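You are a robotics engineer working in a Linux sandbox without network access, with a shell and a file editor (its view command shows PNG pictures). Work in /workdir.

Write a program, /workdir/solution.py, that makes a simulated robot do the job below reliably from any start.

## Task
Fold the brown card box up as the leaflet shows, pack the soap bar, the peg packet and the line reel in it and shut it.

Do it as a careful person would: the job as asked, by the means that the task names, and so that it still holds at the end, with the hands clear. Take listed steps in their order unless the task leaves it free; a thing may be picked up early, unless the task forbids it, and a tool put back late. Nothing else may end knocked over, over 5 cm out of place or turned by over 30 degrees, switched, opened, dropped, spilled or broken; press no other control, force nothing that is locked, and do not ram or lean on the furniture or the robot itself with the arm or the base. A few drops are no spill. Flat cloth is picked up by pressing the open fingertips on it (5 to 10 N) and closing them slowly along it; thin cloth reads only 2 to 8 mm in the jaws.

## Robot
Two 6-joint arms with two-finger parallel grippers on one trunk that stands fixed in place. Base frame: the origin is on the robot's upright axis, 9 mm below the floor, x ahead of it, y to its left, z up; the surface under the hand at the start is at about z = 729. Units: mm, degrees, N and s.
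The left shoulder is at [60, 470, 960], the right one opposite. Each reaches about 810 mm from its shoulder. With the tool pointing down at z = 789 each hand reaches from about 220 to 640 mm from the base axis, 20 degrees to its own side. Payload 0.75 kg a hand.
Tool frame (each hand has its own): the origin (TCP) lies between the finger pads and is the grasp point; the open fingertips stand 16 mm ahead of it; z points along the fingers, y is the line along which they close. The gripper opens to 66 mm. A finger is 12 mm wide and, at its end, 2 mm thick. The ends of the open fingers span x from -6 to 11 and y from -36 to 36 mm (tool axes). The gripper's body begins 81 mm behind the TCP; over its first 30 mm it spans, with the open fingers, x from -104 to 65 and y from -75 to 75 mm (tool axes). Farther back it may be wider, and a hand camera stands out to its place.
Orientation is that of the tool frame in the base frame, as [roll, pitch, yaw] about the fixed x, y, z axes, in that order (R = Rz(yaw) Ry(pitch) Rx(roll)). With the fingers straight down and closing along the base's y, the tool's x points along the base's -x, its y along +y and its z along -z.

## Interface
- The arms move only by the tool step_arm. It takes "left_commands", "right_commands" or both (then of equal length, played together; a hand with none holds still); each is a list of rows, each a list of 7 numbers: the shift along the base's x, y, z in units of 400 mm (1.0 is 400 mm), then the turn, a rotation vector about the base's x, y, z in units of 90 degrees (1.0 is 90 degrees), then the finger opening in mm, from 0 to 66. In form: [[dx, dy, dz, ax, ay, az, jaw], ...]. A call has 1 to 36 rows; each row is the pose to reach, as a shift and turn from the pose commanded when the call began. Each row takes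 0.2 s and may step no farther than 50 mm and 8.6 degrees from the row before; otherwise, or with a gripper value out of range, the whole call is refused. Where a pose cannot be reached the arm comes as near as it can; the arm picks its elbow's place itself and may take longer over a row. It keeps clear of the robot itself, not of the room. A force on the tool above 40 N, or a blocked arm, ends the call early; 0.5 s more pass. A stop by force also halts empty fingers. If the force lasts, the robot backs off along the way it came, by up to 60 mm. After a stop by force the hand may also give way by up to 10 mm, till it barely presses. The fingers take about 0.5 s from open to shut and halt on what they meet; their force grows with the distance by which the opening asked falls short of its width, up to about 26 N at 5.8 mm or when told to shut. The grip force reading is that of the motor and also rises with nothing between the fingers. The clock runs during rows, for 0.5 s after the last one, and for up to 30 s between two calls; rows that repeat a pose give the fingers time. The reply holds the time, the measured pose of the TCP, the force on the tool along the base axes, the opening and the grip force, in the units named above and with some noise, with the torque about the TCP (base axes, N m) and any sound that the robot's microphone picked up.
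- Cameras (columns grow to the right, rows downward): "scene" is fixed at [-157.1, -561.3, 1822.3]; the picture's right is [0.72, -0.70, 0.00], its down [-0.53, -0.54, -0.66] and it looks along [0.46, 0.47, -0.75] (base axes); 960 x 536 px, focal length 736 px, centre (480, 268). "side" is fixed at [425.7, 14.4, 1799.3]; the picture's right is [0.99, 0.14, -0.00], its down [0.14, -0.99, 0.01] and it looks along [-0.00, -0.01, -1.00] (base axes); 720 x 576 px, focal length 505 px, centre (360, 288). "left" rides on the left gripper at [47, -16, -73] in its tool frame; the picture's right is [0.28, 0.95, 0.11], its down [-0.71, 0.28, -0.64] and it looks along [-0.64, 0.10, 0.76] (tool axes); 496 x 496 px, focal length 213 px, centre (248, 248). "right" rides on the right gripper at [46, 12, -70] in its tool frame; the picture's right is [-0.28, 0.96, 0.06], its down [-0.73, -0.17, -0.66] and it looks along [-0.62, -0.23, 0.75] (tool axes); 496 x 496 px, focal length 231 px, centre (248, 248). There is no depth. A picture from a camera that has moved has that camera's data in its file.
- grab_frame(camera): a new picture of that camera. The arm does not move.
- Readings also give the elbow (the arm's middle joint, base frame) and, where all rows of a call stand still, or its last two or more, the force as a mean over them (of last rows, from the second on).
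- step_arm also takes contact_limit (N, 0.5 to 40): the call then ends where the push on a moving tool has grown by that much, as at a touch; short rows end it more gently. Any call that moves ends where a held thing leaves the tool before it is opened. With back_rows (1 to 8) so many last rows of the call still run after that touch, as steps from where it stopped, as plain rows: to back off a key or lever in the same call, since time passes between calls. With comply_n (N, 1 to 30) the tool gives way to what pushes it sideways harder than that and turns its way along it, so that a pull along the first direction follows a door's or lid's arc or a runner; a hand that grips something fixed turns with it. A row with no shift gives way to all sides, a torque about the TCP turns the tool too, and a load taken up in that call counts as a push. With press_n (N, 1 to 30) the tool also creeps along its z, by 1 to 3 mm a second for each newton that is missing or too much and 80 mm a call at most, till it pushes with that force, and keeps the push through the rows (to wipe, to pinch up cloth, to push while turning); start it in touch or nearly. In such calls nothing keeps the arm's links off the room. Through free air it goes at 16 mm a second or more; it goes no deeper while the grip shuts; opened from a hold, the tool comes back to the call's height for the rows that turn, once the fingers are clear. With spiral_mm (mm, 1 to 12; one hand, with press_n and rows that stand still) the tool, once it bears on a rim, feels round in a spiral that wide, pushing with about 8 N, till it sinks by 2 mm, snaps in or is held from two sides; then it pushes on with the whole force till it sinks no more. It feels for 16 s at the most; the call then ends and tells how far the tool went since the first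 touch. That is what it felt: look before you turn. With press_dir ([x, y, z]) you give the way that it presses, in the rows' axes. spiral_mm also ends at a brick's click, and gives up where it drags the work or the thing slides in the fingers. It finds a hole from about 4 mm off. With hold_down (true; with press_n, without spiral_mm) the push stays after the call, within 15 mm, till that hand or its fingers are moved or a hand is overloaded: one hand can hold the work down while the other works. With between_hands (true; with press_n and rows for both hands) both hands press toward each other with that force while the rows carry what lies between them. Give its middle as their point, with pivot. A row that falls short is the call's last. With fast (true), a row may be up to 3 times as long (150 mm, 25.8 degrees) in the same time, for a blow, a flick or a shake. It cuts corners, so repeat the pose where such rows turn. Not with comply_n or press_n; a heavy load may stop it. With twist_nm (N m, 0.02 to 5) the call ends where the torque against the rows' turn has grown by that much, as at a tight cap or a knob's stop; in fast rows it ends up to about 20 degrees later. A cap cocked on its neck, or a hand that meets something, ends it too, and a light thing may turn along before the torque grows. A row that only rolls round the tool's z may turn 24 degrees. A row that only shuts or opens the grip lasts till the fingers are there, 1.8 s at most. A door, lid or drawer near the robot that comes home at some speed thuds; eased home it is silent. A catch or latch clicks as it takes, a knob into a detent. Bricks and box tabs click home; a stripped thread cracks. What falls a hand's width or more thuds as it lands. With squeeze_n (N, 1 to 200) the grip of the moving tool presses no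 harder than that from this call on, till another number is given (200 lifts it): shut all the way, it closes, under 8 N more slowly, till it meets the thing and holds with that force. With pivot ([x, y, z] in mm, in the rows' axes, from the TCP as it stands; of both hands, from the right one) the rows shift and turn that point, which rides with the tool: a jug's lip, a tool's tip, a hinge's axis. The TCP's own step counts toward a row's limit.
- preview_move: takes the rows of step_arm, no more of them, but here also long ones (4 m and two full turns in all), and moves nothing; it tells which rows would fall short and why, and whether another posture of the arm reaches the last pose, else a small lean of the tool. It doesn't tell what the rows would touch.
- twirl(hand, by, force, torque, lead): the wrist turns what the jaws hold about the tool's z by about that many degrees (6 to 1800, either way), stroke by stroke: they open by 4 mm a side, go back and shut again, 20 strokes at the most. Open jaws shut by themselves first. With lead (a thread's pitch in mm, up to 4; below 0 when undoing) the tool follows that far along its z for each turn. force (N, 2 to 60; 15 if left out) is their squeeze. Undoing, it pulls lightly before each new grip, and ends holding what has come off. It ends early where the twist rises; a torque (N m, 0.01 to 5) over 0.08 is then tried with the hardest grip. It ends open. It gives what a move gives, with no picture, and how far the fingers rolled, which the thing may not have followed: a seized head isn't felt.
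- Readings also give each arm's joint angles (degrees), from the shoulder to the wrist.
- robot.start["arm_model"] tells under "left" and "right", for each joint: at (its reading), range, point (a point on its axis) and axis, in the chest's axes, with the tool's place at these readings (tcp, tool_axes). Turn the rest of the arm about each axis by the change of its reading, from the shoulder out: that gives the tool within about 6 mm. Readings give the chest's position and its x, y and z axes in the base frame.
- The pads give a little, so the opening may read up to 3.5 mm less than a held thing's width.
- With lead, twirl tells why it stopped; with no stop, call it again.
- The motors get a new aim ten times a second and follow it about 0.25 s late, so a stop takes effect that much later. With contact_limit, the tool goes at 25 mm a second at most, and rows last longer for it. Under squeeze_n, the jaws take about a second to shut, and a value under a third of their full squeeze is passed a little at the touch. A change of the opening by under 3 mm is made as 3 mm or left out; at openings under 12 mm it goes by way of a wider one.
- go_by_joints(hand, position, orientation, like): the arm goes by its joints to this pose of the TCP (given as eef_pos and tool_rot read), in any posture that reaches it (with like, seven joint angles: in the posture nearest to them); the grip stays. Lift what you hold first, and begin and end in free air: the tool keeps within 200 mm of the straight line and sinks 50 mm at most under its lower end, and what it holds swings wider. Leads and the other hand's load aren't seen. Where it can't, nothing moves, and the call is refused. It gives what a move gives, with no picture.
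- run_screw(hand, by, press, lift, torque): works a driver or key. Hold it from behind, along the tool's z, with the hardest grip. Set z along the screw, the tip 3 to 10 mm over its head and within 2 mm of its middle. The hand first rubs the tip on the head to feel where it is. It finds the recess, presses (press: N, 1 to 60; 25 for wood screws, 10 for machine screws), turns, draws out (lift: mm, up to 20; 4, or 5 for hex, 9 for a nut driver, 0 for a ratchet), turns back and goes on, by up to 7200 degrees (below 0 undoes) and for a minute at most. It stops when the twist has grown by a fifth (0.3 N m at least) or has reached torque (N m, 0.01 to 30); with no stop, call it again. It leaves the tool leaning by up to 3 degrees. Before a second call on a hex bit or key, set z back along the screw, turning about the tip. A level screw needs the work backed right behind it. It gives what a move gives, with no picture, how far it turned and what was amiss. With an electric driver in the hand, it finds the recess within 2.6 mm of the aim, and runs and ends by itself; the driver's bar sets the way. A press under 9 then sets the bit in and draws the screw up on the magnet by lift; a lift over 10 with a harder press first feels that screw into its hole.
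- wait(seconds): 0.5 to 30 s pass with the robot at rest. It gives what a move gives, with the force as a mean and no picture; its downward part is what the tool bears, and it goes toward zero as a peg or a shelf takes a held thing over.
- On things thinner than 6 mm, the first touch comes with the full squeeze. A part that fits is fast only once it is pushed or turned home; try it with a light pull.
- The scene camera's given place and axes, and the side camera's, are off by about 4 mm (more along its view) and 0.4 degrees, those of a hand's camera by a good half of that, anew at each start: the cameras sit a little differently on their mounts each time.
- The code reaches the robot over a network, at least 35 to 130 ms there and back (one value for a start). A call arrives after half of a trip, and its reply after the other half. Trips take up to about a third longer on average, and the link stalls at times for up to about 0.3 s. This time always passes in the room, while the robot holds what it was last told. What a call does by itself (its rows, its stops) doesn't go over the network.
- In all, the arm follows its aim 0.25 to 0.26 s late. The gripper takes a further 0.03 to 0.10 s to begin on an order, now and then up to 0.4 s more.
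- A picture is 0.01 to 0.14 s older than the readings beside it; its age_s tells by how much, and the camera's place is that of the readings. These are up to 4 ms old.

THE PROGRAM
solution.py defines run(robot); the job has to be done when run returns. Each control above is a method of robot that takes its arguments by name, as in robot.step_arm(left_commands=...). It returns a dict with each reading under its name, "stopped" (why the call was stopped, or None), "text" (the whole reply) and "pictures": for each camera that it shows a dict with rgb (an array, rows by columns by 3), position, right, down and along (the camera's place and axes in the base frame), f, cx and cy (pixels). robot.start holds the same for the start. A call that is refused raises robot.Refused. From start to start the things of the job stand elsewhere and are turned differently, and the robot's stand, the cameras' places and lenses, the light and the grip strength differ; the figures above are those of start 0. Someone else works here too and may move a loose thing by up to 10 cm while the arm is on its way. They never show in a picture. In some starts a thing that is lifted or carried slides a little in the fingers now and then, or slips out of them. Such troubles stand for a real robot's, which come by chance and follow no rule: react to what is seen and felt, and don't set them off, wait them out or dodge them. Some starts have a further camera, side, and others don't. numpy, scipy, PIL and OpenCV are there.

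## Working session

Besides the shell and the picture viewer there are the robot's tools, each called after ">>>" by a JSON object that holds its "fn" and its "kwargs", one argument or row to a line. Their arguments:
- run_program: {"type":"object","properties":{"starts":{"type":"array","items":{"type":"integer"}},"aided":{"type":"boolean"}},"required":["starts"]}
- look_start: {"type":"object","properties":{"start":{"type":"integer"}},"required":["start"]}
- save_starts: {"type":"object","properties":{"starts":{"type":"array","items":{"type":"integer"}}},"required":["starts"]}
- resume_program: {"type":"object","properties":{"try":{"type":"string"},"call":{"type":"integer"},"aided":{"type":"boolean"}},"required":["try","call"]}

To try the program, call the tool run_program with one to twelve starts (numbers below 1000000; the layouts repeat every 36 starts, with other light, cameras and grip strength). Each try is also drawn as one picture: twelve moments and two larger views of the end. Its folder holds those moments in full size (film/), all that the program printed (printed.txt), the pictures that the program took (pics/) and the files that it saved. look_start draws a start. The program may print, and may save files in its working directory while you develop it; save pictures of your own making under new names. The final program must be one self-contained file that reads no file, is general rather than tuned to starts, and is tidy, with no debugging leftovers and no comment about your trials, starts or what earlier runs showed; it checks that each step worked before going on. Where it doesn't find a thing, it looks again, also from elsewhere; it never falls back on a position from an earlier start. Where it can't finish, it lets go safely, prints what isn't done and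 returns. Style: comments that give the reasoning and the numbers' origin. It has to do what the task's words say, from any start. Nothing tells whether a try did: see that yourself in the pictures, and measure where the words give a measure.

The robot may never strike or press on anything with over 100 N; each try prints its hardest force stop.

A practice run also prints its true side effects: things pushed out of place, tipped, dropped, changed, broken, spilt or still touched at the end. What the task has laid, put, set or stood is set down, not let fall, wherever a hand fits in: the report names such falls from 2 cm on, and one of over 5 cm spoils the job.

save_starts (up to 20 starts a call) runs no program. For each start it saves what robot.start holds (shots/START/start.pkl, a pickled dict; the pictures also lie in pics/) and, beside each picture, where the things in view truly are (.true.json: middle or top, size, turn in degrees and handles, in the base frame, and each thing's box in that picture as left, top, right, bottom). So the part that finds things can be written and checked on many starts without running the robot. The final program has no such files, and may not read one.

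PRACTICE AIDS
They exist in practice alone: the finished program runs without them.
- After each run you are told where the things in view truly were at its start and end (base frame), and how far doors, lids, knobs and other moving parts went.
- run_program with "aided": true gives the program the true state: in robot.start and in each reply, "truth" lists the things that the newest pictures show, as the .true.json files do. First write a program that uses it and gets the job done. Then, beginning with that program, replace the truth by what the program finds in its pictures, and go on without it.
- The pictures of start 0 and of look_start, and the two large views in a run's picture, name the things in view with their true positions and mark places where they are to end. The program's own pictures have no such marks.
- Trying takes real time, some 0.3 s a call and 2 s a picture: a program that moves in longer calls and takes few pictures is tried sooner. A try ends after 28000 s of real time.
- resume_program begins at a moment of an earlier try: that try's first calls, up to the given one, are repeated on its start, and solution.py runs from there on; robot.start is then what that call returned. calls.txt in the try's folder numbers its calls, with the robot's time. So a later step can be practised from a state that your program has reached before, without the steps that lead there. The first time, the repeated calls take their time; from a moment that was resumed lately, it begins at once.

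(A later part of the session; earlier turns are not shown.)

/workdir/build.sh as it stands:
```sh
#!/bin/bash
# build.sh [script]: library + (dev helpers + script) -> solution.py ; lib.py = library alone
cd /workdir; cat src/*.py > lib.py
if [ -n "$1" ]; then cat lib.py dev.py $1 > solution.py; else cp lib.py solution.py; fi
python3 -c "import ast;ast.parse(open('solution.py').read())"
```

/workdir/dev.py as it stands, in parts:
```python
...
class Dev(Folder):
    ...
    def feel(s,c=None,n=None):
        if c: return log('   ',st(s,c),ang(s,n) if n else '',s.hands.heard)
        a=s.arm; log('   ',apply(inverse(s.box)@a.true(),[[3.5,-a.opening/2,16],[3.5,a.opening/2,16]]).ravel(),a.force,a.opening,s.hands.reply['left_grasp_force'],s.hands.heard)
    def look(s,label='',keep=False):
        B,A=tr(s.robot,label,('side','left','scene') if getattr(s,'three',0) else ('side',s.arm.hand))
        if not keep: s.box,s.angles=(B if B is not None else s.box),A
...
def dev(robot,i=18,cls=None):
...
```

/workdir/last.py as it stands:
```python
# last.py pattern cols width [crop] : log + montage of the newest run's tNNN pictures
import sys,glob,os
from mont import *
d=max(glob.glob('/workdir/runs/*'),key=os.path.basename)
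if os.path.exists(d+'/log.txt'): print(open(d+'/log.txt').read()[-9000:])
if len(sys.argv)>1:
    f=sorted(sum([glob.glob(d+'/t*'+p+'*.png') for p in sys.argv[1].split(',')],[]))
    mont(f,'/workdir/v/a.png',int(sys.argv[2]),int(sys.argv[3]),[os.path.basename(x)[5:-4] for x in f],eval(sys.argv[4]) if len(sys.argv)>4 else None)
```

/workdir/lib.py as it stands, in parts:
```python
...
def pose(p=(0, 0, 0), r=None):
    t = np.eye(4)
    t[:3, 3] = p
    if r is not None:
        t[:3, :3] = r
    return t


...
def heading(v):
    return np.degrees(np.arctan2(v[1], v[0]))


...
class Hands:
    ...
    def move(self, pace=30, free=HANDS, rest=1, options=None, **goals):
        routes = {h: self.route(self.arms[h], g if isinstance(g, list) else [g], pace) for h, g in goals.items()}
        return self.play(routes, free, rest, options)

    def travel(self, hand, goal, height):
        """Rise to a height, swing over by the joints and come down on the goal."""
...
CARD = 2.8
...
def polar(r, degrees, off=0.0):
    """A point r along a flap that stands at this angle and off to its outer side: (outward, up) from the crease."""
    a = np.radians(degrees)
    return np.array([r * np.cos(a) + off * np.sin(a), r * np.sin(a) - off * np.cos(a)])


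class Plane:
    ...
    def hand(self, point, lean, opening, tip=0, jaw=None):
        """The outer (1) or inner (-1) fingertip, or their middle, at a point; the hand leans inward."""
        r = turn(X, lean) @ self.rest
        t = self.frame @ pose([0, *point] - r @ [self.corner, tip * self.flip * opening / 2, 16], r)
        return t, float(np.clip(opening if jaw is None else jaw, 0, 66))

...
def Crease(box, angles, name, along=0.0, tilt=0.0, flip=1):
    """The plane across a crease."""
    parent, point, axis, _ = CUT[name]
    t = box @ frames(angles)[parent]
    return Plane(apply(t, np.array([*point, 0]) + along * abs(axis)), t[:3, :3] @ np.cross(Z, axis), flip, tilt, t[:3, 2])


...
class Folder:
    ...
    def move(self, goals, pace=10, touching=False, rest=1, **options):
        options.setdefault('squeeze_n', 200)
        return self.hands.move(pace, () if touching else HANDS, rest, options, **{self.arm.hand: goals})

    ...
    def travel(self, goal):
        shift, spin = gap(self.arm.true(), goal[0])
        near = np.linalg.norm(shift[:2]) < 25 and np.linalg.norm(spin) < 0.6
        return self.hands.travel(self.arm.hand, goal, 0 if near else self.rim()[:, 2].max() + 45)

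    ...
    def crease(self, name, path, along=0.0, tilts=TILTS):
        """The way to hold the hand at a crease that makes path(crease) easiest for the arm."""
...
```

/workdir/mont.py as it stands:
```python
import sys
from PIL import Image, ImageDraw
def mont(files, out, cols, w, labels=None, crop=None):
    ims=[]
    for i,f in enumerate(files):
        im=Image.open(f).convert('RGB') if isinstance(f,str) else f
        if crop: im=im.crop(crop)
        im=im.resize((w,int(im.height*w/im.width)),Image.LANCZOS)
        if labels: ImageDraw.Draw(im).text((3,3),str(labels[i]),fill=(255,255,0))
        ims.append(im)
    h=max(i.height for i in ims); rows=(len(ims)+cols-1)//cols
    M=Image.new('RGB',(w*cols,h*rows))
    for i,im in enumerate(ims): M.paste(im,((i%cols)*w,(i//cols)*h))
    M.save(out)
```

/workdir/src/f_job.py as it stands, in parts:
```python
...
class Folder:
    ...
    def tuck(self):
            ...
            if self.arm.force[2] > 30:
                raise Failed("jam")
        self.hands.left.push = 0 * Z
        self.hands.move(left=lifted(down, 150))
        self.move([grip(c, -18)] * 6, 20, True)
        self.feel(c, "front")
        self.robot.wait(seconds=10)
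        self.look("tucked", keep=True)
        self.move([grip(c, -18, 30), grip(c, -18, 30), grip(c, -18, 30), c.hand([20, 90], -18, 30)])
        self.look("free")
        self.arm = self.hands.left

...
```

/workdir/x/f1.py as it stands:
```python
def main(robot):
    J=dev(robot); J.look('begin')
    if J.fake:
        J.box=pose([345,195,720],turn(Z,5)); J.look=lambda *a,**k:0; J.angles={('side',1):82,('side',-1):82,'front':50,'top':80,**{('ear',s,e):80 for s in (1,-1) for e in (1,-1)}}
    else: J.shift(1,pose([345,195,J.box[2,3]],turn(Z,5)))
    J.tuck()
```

>>> {"fn": "resume_program", "kwargs": {
  "try": "073_start18",
  "call": 296,
  "aided": true
}}

```text
start 18: the program ran to its end; ended at 757 s after 107 calls; force stops 0; side effects: none; picture: runs/074_start18/film.png
truly, at the start (base frame, mm): brown card box middle [392.0, 46.0, 720.0], turned -4.0 degrees; soap bar middle [319.0, -212.0, 734.0], turned 91.0 degrees; brown card box inside top [392.0, 48.0, 721.0], turned -4.0 degrees; peg packet middle [422.0, -238.0, 734.0], turned -42.0 degrees; line reel middle [489.0, -291.0, 734.0], turned 123.0 degrees; small white tray middle [406.0, -248.0, 725.0], turned -103.0 degrees; brown card box inner wall middle [381.0, -126.0, 720.0], turned to -0.0 degrees (shut 90.0, open 0.0); brown card box left side middle [270.0, 54.0, 720.0], turned to 0.0 degrees (shut 90.0, open 0.0); brown card box wall top middle [382.0, -97.0, 720.0], turned to -0.0 degrees (shut 90.0, open 0.0); brown card box back wall middle [399.0, 161.0, 720.0], turned to -0.0 degrees (shut 90.0, open 0.0); brown card box left back ear middle [278.0, 168.0, 720.0], turned to 0.0 degrees (shut 90.0, open 0.0); brown card box front wall middle [384.0,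 -69.0, 720.0], turned to -0.0 degrees (shut 90.0, open 0.0); brown card box left front ear middle [263.0, -61.0, 720.0], turned to -0.0 degrees (shut 90.0, open 0.0); brown card box right side middle [514.0, 38.0, 720.0], turned to 0.0 degrees (shut 90.0, open 0.0); brown card box right front ear middle [506.0, -77.0, 720.0], turned to -0.0 degrees (shut 90.0, open 0.0); brown card box right back ear middle [521.0, 152.0, 720.0], turned to 0.0 degrees (shut 90.0, open 0.0)
truly, at the end (base frame, mm): brown card box middle [392.0, 380.0, 720.0], turned -1.0 degrees; soap bar middle [319.0, -212.0, 734.0], turned 91.0 degrees; brown card box inside top [392.0, 382.0, 721.0], turned -1.0 degrees; peg packet middle [422.0, -238.0, 734.0], turned -42.0 degrees; line reel middle [489.0, -291.0, 734.0], turned 123.0 degrees; brown card box wall top middle [391.0, 262.0, 763.0], turned to 79.5 degrees (shut 90.0, open 0.0); brown card box inner wall middle [391.0, 282.0, 782.0], turned to 6.3 degrees (shut 90.0, open 0.0); brown card box front wall middle [391.0, 275.0, 740.0], turned to 51.8 degrees (shut 90.0, open 0.0); brown card box left front ear middle [323.0, 293.0, 746.0], turned to 86.3 degrees (shut 90.0, open 0.0); brown card box right side middle [489.0, 379.0, 745.0], turned to 88.4 degrees (shut 90.0, open 0.0); brown card box left side middle [295.0, 381.0, 745.0], turned to 88.7 degrees (shut 90.0, open 0.0); brown card box right back ear middle [461.0, 469.0, 746.0], turned to 82.7 degrees (shut 90.0, open 0.0); brown card box left back ear middle [324.0, 469.0, 746.0], turned to 85.1 degrees (shut 90.0, open 0.0); brown card box back wall middle [393.0, 495.0, 720.0], turned to -0.0 degrees (shut 90.0, open 0.0); small white tray middle [406.0, -248.0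, 725.0], turned -103.0 degrees; brown card box lid middle [394.0, 604.0, 720.0], turned to 0.0 degrees (shut 90.0, open 0.0)
truly, parts that move: brown card box inner wall turns from 90 (shut) to 0 (open) degrees: -0 at the start, -1.5 to 17 on the way, 6.3 at the end; brown card box left side turns from 90 (shut) to 0 (open) degrees: 0 at the start, 0 to 92 on the way, 88.7 at the end; brown card box wall top turns from 90 (shut) to 0 (open) degrees: -0 at the start, -0 to 135.7 on the way, 79.5 at the end; brown card box back wall turns from 90 (shut) to 0 (open) degrees: -0 at the start, -1.7 to 1.2 on the way, -0 at the end; brown card box left back ear turns from 90 (shut) to 0 (open) degrees: 0 at the start, -22.9 to 145.6 on the way, 85.1 at the end; brown card box front wall turns from 90 (shut) to 0 (open) degrees: -0 at the start, -0.1 to 90.6 on the way, 51.8 at the end; brown card box left front ear turns from 90 (shut) to 0 (open) degrees: -0 at the start, -22.7 to 145.6 on the way, 86.3 at the end; brown card box right side turns from 90 (shut) to 0 (open) degrees: 0 at the start, 0 to 92 on the way, 88.4 at the end
```

```bash
cd /workdir && python3 last.py side 6 300 | cut -c1-150 | grep -v "# crease"; cat $(ls -d runs/* | tail -1)/printed.txt | cut -c1-300
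```

```text
resumed 559_71_48_162 [559.   71.5  47.9 162.3]
296 begin [421.  328.7 719.7] yaw 2.0 tilt 0 front=0.7 s-=86.0 e--=86.0 e-+=85.9 s+=83.8 e+-=85.1 e++=83.3
303 shifted [400.8 319.  719.9] yaw -0.2 tilt 0 s-=91.4 e--=85.9 e-+=85.8 s+=83.8 e+-=85.1 e++=83.3
310 shifted [398.7 321.9 719.8] yaw -0.2 tilt 0 s-=91.4 e--=85.9 e-+=85.8 s+=91.9 e+-=85.1 e++=83.3
  # -3.2
    in -2.3,0.8 out 55.2,-2.0 (-2.1) F [ 6.7 -8.9 15.1] o 57.5 g 8.0  
    in -4.2,2.2 out 28.1,36.8 (52.6) F [ 5.1 -5.  14.5] o 47.3 g 0.0 -0 4 -1 
324 free [393.5 328.6 719.8] yaw -0.2 tilt 0 top=3.4 inner=-1.3 s-=91.3 e--=85.8 e-+=85.8 s+=91.8 e+-=85.0 e++=83.3
  # -3.0
    in -0.8,1.3 out 55.2,-1.4 (-1.5) F [ 3.2 -5.9 15.6] o 56.1 g 8.6  
    in -1.0,3.7 out 33.6,41.6 (51.1) F [ 0.5 -7.3 15.5] o 51.3 g 8.2 -0 37 16 
337 free [395.3 335.5 719.8] yaw -0.8 tilt 0 top=16.7 inner=3.4 s-=91.2 e--=85.7 e-+=85.7 s+=91.7 e+-=84.9 e++=83.2
    in -7.6,1.5 out 50.4,-0.6 (-0.6) F [ 1.1 -1.6 16.6] o 58.1 g 5.8  
    in -4.2,3.7 out 27.4,38.4 (54.5) F [ 1.2 -6.9 15.9] o 46.9 g 4.0 -0 55 17 
351 free [395.1 344.  719.7] yaw -0.8 tilt 0 top=28.4 inner=5.3 s-=91.2 e--=85.6 e-+=85.4 s+=91.7 e+-=84.8 e++=82.9
    in -14.3,1.4 out 39.8,-1.0 (-1.5) F [-0.4  1.7 15.8] o 54.1 g 3.8  
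    in -13.5,2.8 out 12.5,29.7 (67.1) F [ 3.  -1.3 17. ] o 37.4 g 0.2 -0 89 15 
363 free [392.3 344.3 719.8] yaw -0.6 tilt 0 top=49.6 inner=5.6 s-=91.1 e--=85.5 e-+=85.4 s+=91.6 e+-=84.7 e++=82.9
  # [ 26. 150.  45.  14.]
    in -23.0,3.0 out -13.5,12.3 (137.6) F [ 3.3 -7.4 14.9] o 13.3 g 0.0 -0 136 12 
376 laid [390.3 351.1 719.8] yaw -0.6 tilt 0 top=80.1 inner=6.3 s-=91.1 e--=85.8 e-+=85.3 s+=91.6 e+-=85.1 e++=82.9
  # -2.9
    in -4.6,1.8 out 50.0,-0.8 (-1.0) F [ 4.  -5.3 13.6] o 54.7 g 6.9  
    in -4.5,3.9 out 28.9,39.8 (54.0) F [ 1.4 -8.2 18.5] o 49.0 g 7.0 48 94 6 89 89 87 86 
389 free [390.  364.6 719.9] yaw -0.9 tilt 0 front=25.2 top=80.6 inner=6.3 s-=89.4 e--=85.9 e-+=85.2 s+=89.1 e+-=85.1 e++=82.8
    in -13.4,1.5 out 43.7,-0.7 (-1.0) F [ 1.7 -2.  18.4] o 57.1 g 9.3  
    in -11.4,3.7 out 16.7,33.8 (63.7) F [-1.  -5.1 18.5] o 41.1 g 7.2 91 80 6 89 88 93 93 
401 free [391.9 380.1 719.8] yaw -0.5 tilt 0 front=51.8 top=79.5 inner=6.3 s-=88.7 e--=86.3 e-+=85.1 s+=88.4 e+-=86.1 e++=82.7
```

```bash
cd /workdir
sed -i 's/        self.move(\[grip(c, -18, 30), grip(c, -18, 30), grip(c, -18, 30), c.hand(\[20, 90\], -18, 30)\])/        self.move([grip(c, -18, 66, 25)] * 3 + [c.hand([20, 90], -18, 66)])/' src/f_job.py; ./build.sh x/f1.py
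```

```text
(no output)
```

>>> {"fn": "resume_program", "kwargs": {
  "try": "074_start18",
  "call": 401,
  "aided": true
}}

```text
start 18: the program ran to its end; ended at 818 s after 46 calls; force stops 0; side effects: none; picture: runs/075_start18/film.png
truly, at the start (base frame, mm): brown card box middle [392.0, 46.0, 720.0], turned -4.0 degrees; soap bar middle [319.0, -212.0, 734.0], turned 91.0 degrees; brown card box inside top [392.0, 48.0, 721.0], turned -4.0 degrees; peg packet middle [422.0, -238.0, 734.0], turned -42.0 degrees; line reel middle [489.0, -291.0, 734.0], turned 123.0 degrees; small white tray middle [406.0, -248.0, 725.0], turned -103.0 degrees; brown card box inner wall middle [381.0, -126.0, 720.0], turned to -0.0 degrees (shut 90.0, open 0.0); brown card box left side middle [270.0, 54.0, 720.0], turned to 0.0 degrees (shut 90.0, open 0.0); brown card box wall top middle [382.0, -97.0, 720.0], turned to -0.0 degrees (shut 90.0, open 0.0); brown card box back wall middle [399.0, 161.0, 720.0], turned to -0.0 degrees (shut 90.0, open 0.0); brown card box left back ear middle [278.0, 168.0, 720.0], turned to 0.0 degrees (shut 90.0, open 0.0); brown card box front wall middle [384.0, -69.0, 720.0], turned to -0.0 degrees (shut 90.0, open 0.0); brown card box left front ear middle [263.0, -61.0, 720.0], turned to -0.0 degrees (shut 90.0, open 0.0); brown card box right side middle [514.0, 38.0, 720.0], turned to 0.0 degrees (shut 90.0, open 0.0); brown card box right front ear middle [506.0, -77.0, 720.0], turned to -0.0 degrees (shut 90.0, open 0.0); brown card box right back ear middle [521.0, 152.0, 720.0], turned to 0.0 degrees (shut 90.0, open 0.0)
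truly, at the end (base frame, mm): brown card box middle [344.0, 191.0, 720.0], turned 5.0 degrees; soap bar middle [319.0, -212.0, 734.0], turned 91.0 degrees; brown card box inside top [344.0, 193.0, 721.0], turned 5.0 degrees; peg packet middle [422.0, -238.0, 734.0], turned -42.0 degrees; line reel middle [489.0, -291.0, 734.0], turned 123.0 degrees; brown card box inner wall middle [352.0, 100.0, 771.0], turned to 34.3 degrees (shut 90.0, open 0.0); brown card box wall top middle [354.0, 74.0, 763.0], turned to 79.2 degrees (shut 90.0, open 0.0); brown card box front wall middle [353.0, 87.0, 740.0], turned to 52.2 degrees (shut 90.0, open 0.0); brown card box right front ear middle [418.0, 111.0, 745.0], turned to 88.3 degrees (shut 90.0, open 0.0); brown card box left front ear middle [285.0, 99.0, 745.0], turned to 87.7 degrees (shut 90.0, open 0.0); brown card box left back ear middle [269.0, 273.0, 745.0], turned to 85.1 degrees (shut 90.0, open 0.0); brown card box right back ear middle [404.0, 286.0, 745.0], turned to 82.7 degrees (shut 90.0, open 0.0); brown card box right side middle [440.0, 199.0, 745.0], turned to 91.2 degrees (shut 90.0, open 0.0); brown card box back wall middle [334.0, 305.0, 720.0], turned to -0.0 degrees (shut 90.0, open 0.0); brown card box left side middle [248.0, 183.0, 745.0], turned to 90.4 degrees (shut 90.0, open 0.0); brown card box lid middle [325.0, 415.0, 720.0], turned to 0.0 degrees (shut 90.0, open 0.0)
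truly, parts that move: brown card box inner wall turns from 90 (shut) to 0 (open) degrees: -0 at the start, -1.5 to 61.7 on the way, 34.3 at the end; brown card box left side turns from 90 (shut) to 0 (open) degrees: 0 at the start, 0 to 92 on the way, 90.4 at the end; brown card box wall top turns from 90 (shut) to 0 (open) degrees: -0 at the start, -0 to 135.7 on the way, 79.2 at the end; brown card box back wall turns from 90 (shut) to 0 (open) degrees: -0 at the start, -0.3 to 0.2 on the way, -0 at the end; brown card box left back ear turns from 90 (shut) to 0 (open) degrees: 0 at the start, 0 to 85.9 on the way, 85.1 at the end; brown card box front wall turns from 90 (shut) to 0 (open) degrees: -0 at the start, -0.1 to 90.6 on the way, 52.2 at the end; brown card box left front ear turns from 90 (shut) to 0 (open) degrees: -0 at the start, -0 to 93.1 on the way, 87.7 at the end; brown card box right side turns from 90 (shut) to 0 (open) degrees: 0 at the start, 0 to 92 on the way, 91.2 at the end
```

```bash
cd /workdir && python3 last.py side,right 4 400 | cut -c1-150 | grep -v "# crease"; cat $(ls -d runs/* | tail -1)/printed.txt | cut -c1-300
```

```text
resumed 757_78_53_155 [757.   78.4  53.5 154.6]
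401 begin [391.8 380.1 719.8] yaw -0.5 tilt 0 front=51.8 top=79.5 inner=6.3 s-=88.7 e--=86.3 e-+=85.1 s+=88.4 e+-=86.1 e++=82.7
408 shifted [345.3 191.  719.7] yaw 5.2 tilt 0 front=48.2 top=72.3 inner=4.9 s-=88.7 e--=85.9 e-+=85.1 s+=91.9 e+-=88.5 e++=82.7
    in -16.8,66.1 out 34.2,24.2 (35.3) F [-5.8 -8.9  3.4] o 66.0 g 0.0 48 72 5 89 92 86 88 
    in -27.8,70.2 out 22.9,28.0 (50.7) F [ -6.3 -11.3   4.3] o 66.0 g 0.1 52 72 5 89 92 86 89 
    in -33.3,72.7 out 17.6,30.6 (60.1) F [ -6.2 -12.    3.6] o 66.0 g 0.1 62 72 5 88 92 87 89 
    in -39.2,75.1 out 11.7,33.1 (70.5) F [ -6.7 -13.6   3.4] o 66.0 g 0.0 72 72 5 88 92 88 89 
    in -44.8,76.1 out 6.0,34.1 (80.0) F [ -6.7 -13.5   4.4] o 66.0 g 0.0 82 72 5 88 92 89 89 
    in -41.0,65.5 out 4.7,34.2 (82.2) F [ -8.2 -15.3   3.2] o 55.4 g 1.5 84 76 5 88 92 89 90 
    in -36.7,57.9 out 2.3,35.7 (86.3) F [ -7.6 -15.    3.4] o 44.9 g 0.1 89 77 8 88 92 ? 90 
    in -30.1,52.7 out 2.1,38.0 (86.8) F [ -7.4 -18.    6.1] o 35.4 g 4.3 88 78 16 88 92 ? 90 
    in -27.2,45.4 out 0.8,33.8 (88.6) F [ -8.4 -16.7   6.1] o 30.3 g 0.4 90 98 9 90 91 ? 90 
    in -24.9,43.2 out 0.3,33.7 (89.5) F [-12.  -22.8  12. ] o 26.9 g 4.9 90 99 16 90 91 ? 90 
    in -25.1,41.8 out -0.5,32.8 (90.8) F [-12.1 -25.7  16.5] o 26.2 g 7.7 90 99 19 90 91 ? 90 
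    in -23.8,36.8 out -1.1,28.9 (92.1) F [-11.  -26.9  18.1] o 24.1 g 10.8 90 99 36 90 91 ? 90 
    in -19.4,31.6 out -3.4,25.8 (97.5) F [ 9.7 17.4  1.2] o 17.0 g 32.6 90 98 59 90 91 ? 90 
442 tucked [345.8 196.  719.8] yaw 5.4 tilt 0 front=88.8 top=97.6 inner=61.7 s-=90.4 e--=85.9? e-+=85.1 s+=91.3 e+-=89.6 e++=82.7
445 free [344.1 191.2 719.8] yaw 4.9 tilt 0 front=52.2 top=79.2 inner=34.3 s-=90.4 e--=85.9? e-+=85.1 s+=91.2 e+-=88.3 e++=82.7
```

```bash
cd /workdir
cat > x/g6.py <<'E'
def main(robot):
    J=dev(robot); J.look('begin')
    if J.fake:
        J.box=pose([392,380,720]); J.look=lambda *a,**k:0; J.angles={('side',1):89,('side',-1):89,'front':52,'top':80,**{('ear',s,e):85 for s in (1,-1) for e in (1,-1)}}
    def two(c,a,b,d=0,jaw=None):
        a,b=np.array(a,float)-[d,0],np.array(b,float)-[d,0]
        return c.hand(a,heading(b-a),np.linalg.norm(b-a),-1,jaw)
    def push(c,o,z): return two(c,(o-32,z),(o,z-19))
    c=J.crease('front',lambda c:[push(c,40,70),push(c,0,52),two(c,(-10,10),(0,11),20)])
    J.travel(push(c,38,85)); J.move([push(c,36,54)]); J.feel(c,'front')
    for o,z in ((25,53),(15,53),(5,52.5),(-3,52),(-9,51),(-15,49),(-19,46)):
        J.move([push(c,o,z)],5,True); J.feel(c,'front')
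    J.look('up')
    c.frame=Crease(J.box,J.angles,'front').frame
    for slope,r,lean in ((200,28,-25),(215,33,-15),(230,38,-5),(245,42,5)):
        a=np.array([-6.8,51])+polar(r,slope,CARD/2); b=np.array([1.5,a[1]+(1.5-a[0])*np.tan(np.radians(lean))])
        J.move([two(c,a,b)],5,True); J.feel(c,'front')
    for k in range(2): J.move([c.hand([-4,12],6,0)]*4,5,True); J.feel(c,'front')
    J.move([c.hand([-4,12],0,13)]*4,5,True); J.feel(c,'front')
    J.look('squeezed',keep=True)
    J.move([c.hand([-4,15],0,66)]*2+[c.hand([-4,90],0,66)]); J.look('free')
E
./build.sh x/g6.py;python3 fake.py 18 | tail -5; cut -c1-200 /tmp/fk/log.txt | grep "# \|FAIL"
```

```text
18 ok 17 28
  # crease front 0.2 (0, -1)
```

>>> {"fn": "resume_program", "kwargs": {
  "try": "074_start18",
  "call": 401,
  "aided": true
}}

```text
start 18: the program ran to its end; ended at 790 s after 40 calls; force stops 0; side effects: none; picture: runs/076_start18/film.png
truly, at the start (base frame, mm): brown card box middle [392.0, 46.0, 720.0], turned -4.0 degrees; soap bar middle [319.0, -212.0, 734.0], turned 91.0 degrees; brown card box inside top [392.0, 48.0, 721.0], turned -4.0 degrees; peg packet middle [422.0, -238.0, 734.0], turned -42.0 degrees; line reel middle [489.0, -291.0, 734.0], turned 123.0 degrees; small white tray middle [406.0, -248.0, 725.0], turned -103.0 degrees; brown card box inner wall middle [381.0, -126.0, 720.0], turned to -0.0 degrees (shut 90.0, open 0.0); brown card box left side middle [270.0, 54.0, 720.0], turned to 0.0 degrees (shut 90.0, open 0.0); brown card box wall top middle [382.0, -97.0, 720.0], turned to -0.0 degrees (shut 90.0, open 0.0); brown card box back wall middle [399.0, 161.0, 720.0], turned to -0.0 degrees (shut 90.0, open 0.0); brown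 card box left back ear middle [278.0, 168.0, 720.0], turned to 0.0 degrees (shut 90.0, open 0.0); brown card box front wall middle [384.0, -69.0, 720.0], turned to -0.0 degrees (shut 90.0, open 0.0); brown card box left front ear middle [263.0, -61.0, 720.0], turned to -0.0 degrees (shut 90.0, open 0.0); brown card box right side middle [514.0, 38.0, 720.0], turned to 0.0 degrees (shut 90.0, open 0.0); brown card box right front ear middle [506.0, -77.0, 720.0], turned to -0.0 degrees (shut 90.0, open 0.0); brown card box right back ear middle [521.0, 152.0, 720.0], turned to 0.0 degrees (shut 90.0, open 0.0)
truly, at the end (base frame, mm): brown card box middle [402.0, 527.0, 720.0], turned -3.0 degrees; soap bar middle [319.0, -212.0, 734.0], turned 91.0 degrees; brown card box inside top [402.0, 529.0, 721.0], turned -3.0 degrees; peg packet middle [422.0, -238.0, 734.0], turned -42.0 degrees; line reel middle [489.0, -291.0, 734.0], turned 123.0 degrees; brown card box inner wall middle [396.0, 401.0, 770.0], turned to 6.4 degrees (shut 90.0, open 0.0); brown card box wall top middle [395.0, 392.0, 743.0], turned to 80.6 degrees (shut 90.0, open 0.0); brown card box front wall middle [396.0, 415.0, 730.0], turned to 22.8 degrees (shut 90.0, open 0.0); brown card box right front ear middle [465.0, 436.0, 745.0], turned to 85.0 degrees (shut 90.0, open 0.0); brown card box left front ear middle [331.0, 443.0, 745.0], turned to 85.7 degrees (shut 90.0, open 0.0); brown card box right side middle [498.0, 522.0, 745.0], turned to 90.5 degrees (shut 90.0, open 0.0); brown card box left side middle [306.0, 532.0, 745.0], turned to 90.8 degrees (shut 90.0, open 0.0); small white tray middle [406.0, -248.0, 725.0], turned -103.0 degrees; brown card box right back ear middle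 [475.0, 613.0, 745.0], turned to 82.6 degrees (shut 90.0, open 0.0); brown card box left back ear middle [339.0, 619.0, 745.0], turned to 85.1 degrees (shut 90.0, open 0.0); brown card box back wall middle [408.0, 642.0, 720.0], turned to -0.0 degrees (shut 90.0, open 0.0)
truly, parts that move: brown card box inner wall turns from 90 (shut) to 0 (open) degrees: -0 at the start, -0 to 7.9 on the way, 6.4 at the end; brown card box left side turns from 90 (shut) to 0 (open) degrees: 0 at the start, 0 to 91.3 on the way, 90.8 at the end; brown card box wall top turns from 90 (shut) to 0 (open) degrees: -0 at the start, -0 to 111.3 on the way, 80.6 at the end; brown card box back wall turns from 90 (shut) to 0 (open) degrees: -0 at the start, -2.1 to -0 on the way, -0 at the end; brown card box left back ear turns from 90 (shut) to 0 (open) degrees: 0 at the start, 0 to 85.1 on the way, 85.1 at the end; brown card box front wall turns from 90 (shut) to 0 (open) degrees: -0 at the start, -0 to 51.8 on the way, 22.8 at the end; brown card box left front ear turns from 90 (shut) to 0 (open) degrees: -0 at the start, -0 to 89.8 on the way, 85.7 at the end; brown card box right side turns from 90 (shut) to 0 (open) degrees: 0 at the start, 0 to 91.4 on the way, 90.5 at the end
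```

```bash
cd /workdir && python3 last.py side,left 4 400 | cut -c1-150 | grep -v "# crease"; cat $(ls -d runs/* | tail -1)/printed.txt | cut -c1-300
```

```text
resumed 757_78_53_155 [757.   78.4  53.5 154.6]
401 begin [391.9 380.1 719.9] yaw -0.5 tilt 0 front=51.8 top=79.5 inner=6.3 s-=88.7 e-+=85.1 s+=88.4 e++=82.7
    in 4.1,56.0 out 36.1,37.2 (45.9) F [ 1.7 -1.3  4.4] o 37.1 g 0.2 46 100 7 89 88 86 ? 
    in -4.9,56.4 out 27.1,37.6 (54.2) F [ 7.4 -8.5 -2.3] o 37.1 g 0.3 47 99 7 89 88 86 ? 
    in -15.3,56.2 out 16.6,37.4 (66.0) F [ 6.6 -7.3 -3.9] o 37.1 g 0.5 47 100 7 89 88 86 ? 
    in -24.4,55.7 out 7.6,36.9 (78.4) F [ 6.1 -6.8 -1.7] o 37.1 g 0.1 46 100 7 89 88 86 ? 
    in -32.4,54.4 out -0.4,35.6 (90.7) F [ 7.3 -8.1 -2.1] o 37.1 g 0.2 44 102 7 89 88 86 ? 
    in -38.2,53.7 out -6.2,35.0 (100.0) F [ 6.4 -8.5 -2.3] o 37.1 g 0.4 43 103 7 89 88 86 ? 
    in -43.9,52.5 out -11.9,33.8 (109.4) F [ 7.3 -7.7 -0.5] o 37.1 g 0.2 42 105 8 89 88 86 ? 
    in -48.3,50.0 out -16.3,31.3 (117.5) F [ 1.1 -4.4  8. ] o 37.1 g 0.1 38 108 8 89 89 86 ? 
420 up [392.8 436.3 719.9] yaw -0.4 tilt 0 front=37.8 top=108.4 inner=7.8 s-=88.8 e--=85.9 e-+=85.1 s+=89.0 e++=82.7
    in -28.2,49.6 out 5.5,34.1 (80.8) F [ 6.  -7.9  2.9] o 37.1 g 0.0 40 110 8 90 90 90 ? 
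    in -28.2,49.3 out 8.1,40.0 (78.6) F [-3.4 -6.2 21.3] o 37.4 g 2.0 40 110 8 90 90 90 ? 
    in -21.1,46.4 out 12.8,44.3 (73.9) F [-1.1 -8.6 24.4] o 34.0 g 0.1 38 111 8 91 91 88 ? 
    in -24.0,15.4 out 2.1,17.7 (83.1) F [ 1.  -1.2  4. ] o 26.2 g 0.0 9 103 7 91 91 86 85 
    in -4.1,12.5 out -4.1,12.5 (107.9) F [-6.2  2.2  4. ] o 0.0 g 24.9 18 80 6 91 91 86 85 
    in -4.0,12.5 out -4.0,12.5 (107.5) F [-6.1  2.2  4.2] o 0.0 g 25.6 18 80 6 91 91 86 85 
    in -10.0,12.4 out 3.3,12.4 (75.0) F [-6.8  3.   3.1] o 13.3 g 0.0 20 80 6 91 91 86 85 
436 squeezed [402.4 512.1 720. ] yaw -3.0 tilt 0 front=19.5 top=80.5 inner=6.4 s-=91.0 e--=85.8 e-+=85.1 s+=90.7 e+-=85.0 e++=82.6
439 free [402.2 527.3 719.8] yaw -3.0 tilt 0 front=22.8 top=80.6 inner=6.4 s-=90.8 e--=85.7 e-+=85.1 s+=90.5 e+-=85.0 e++=82.6
```

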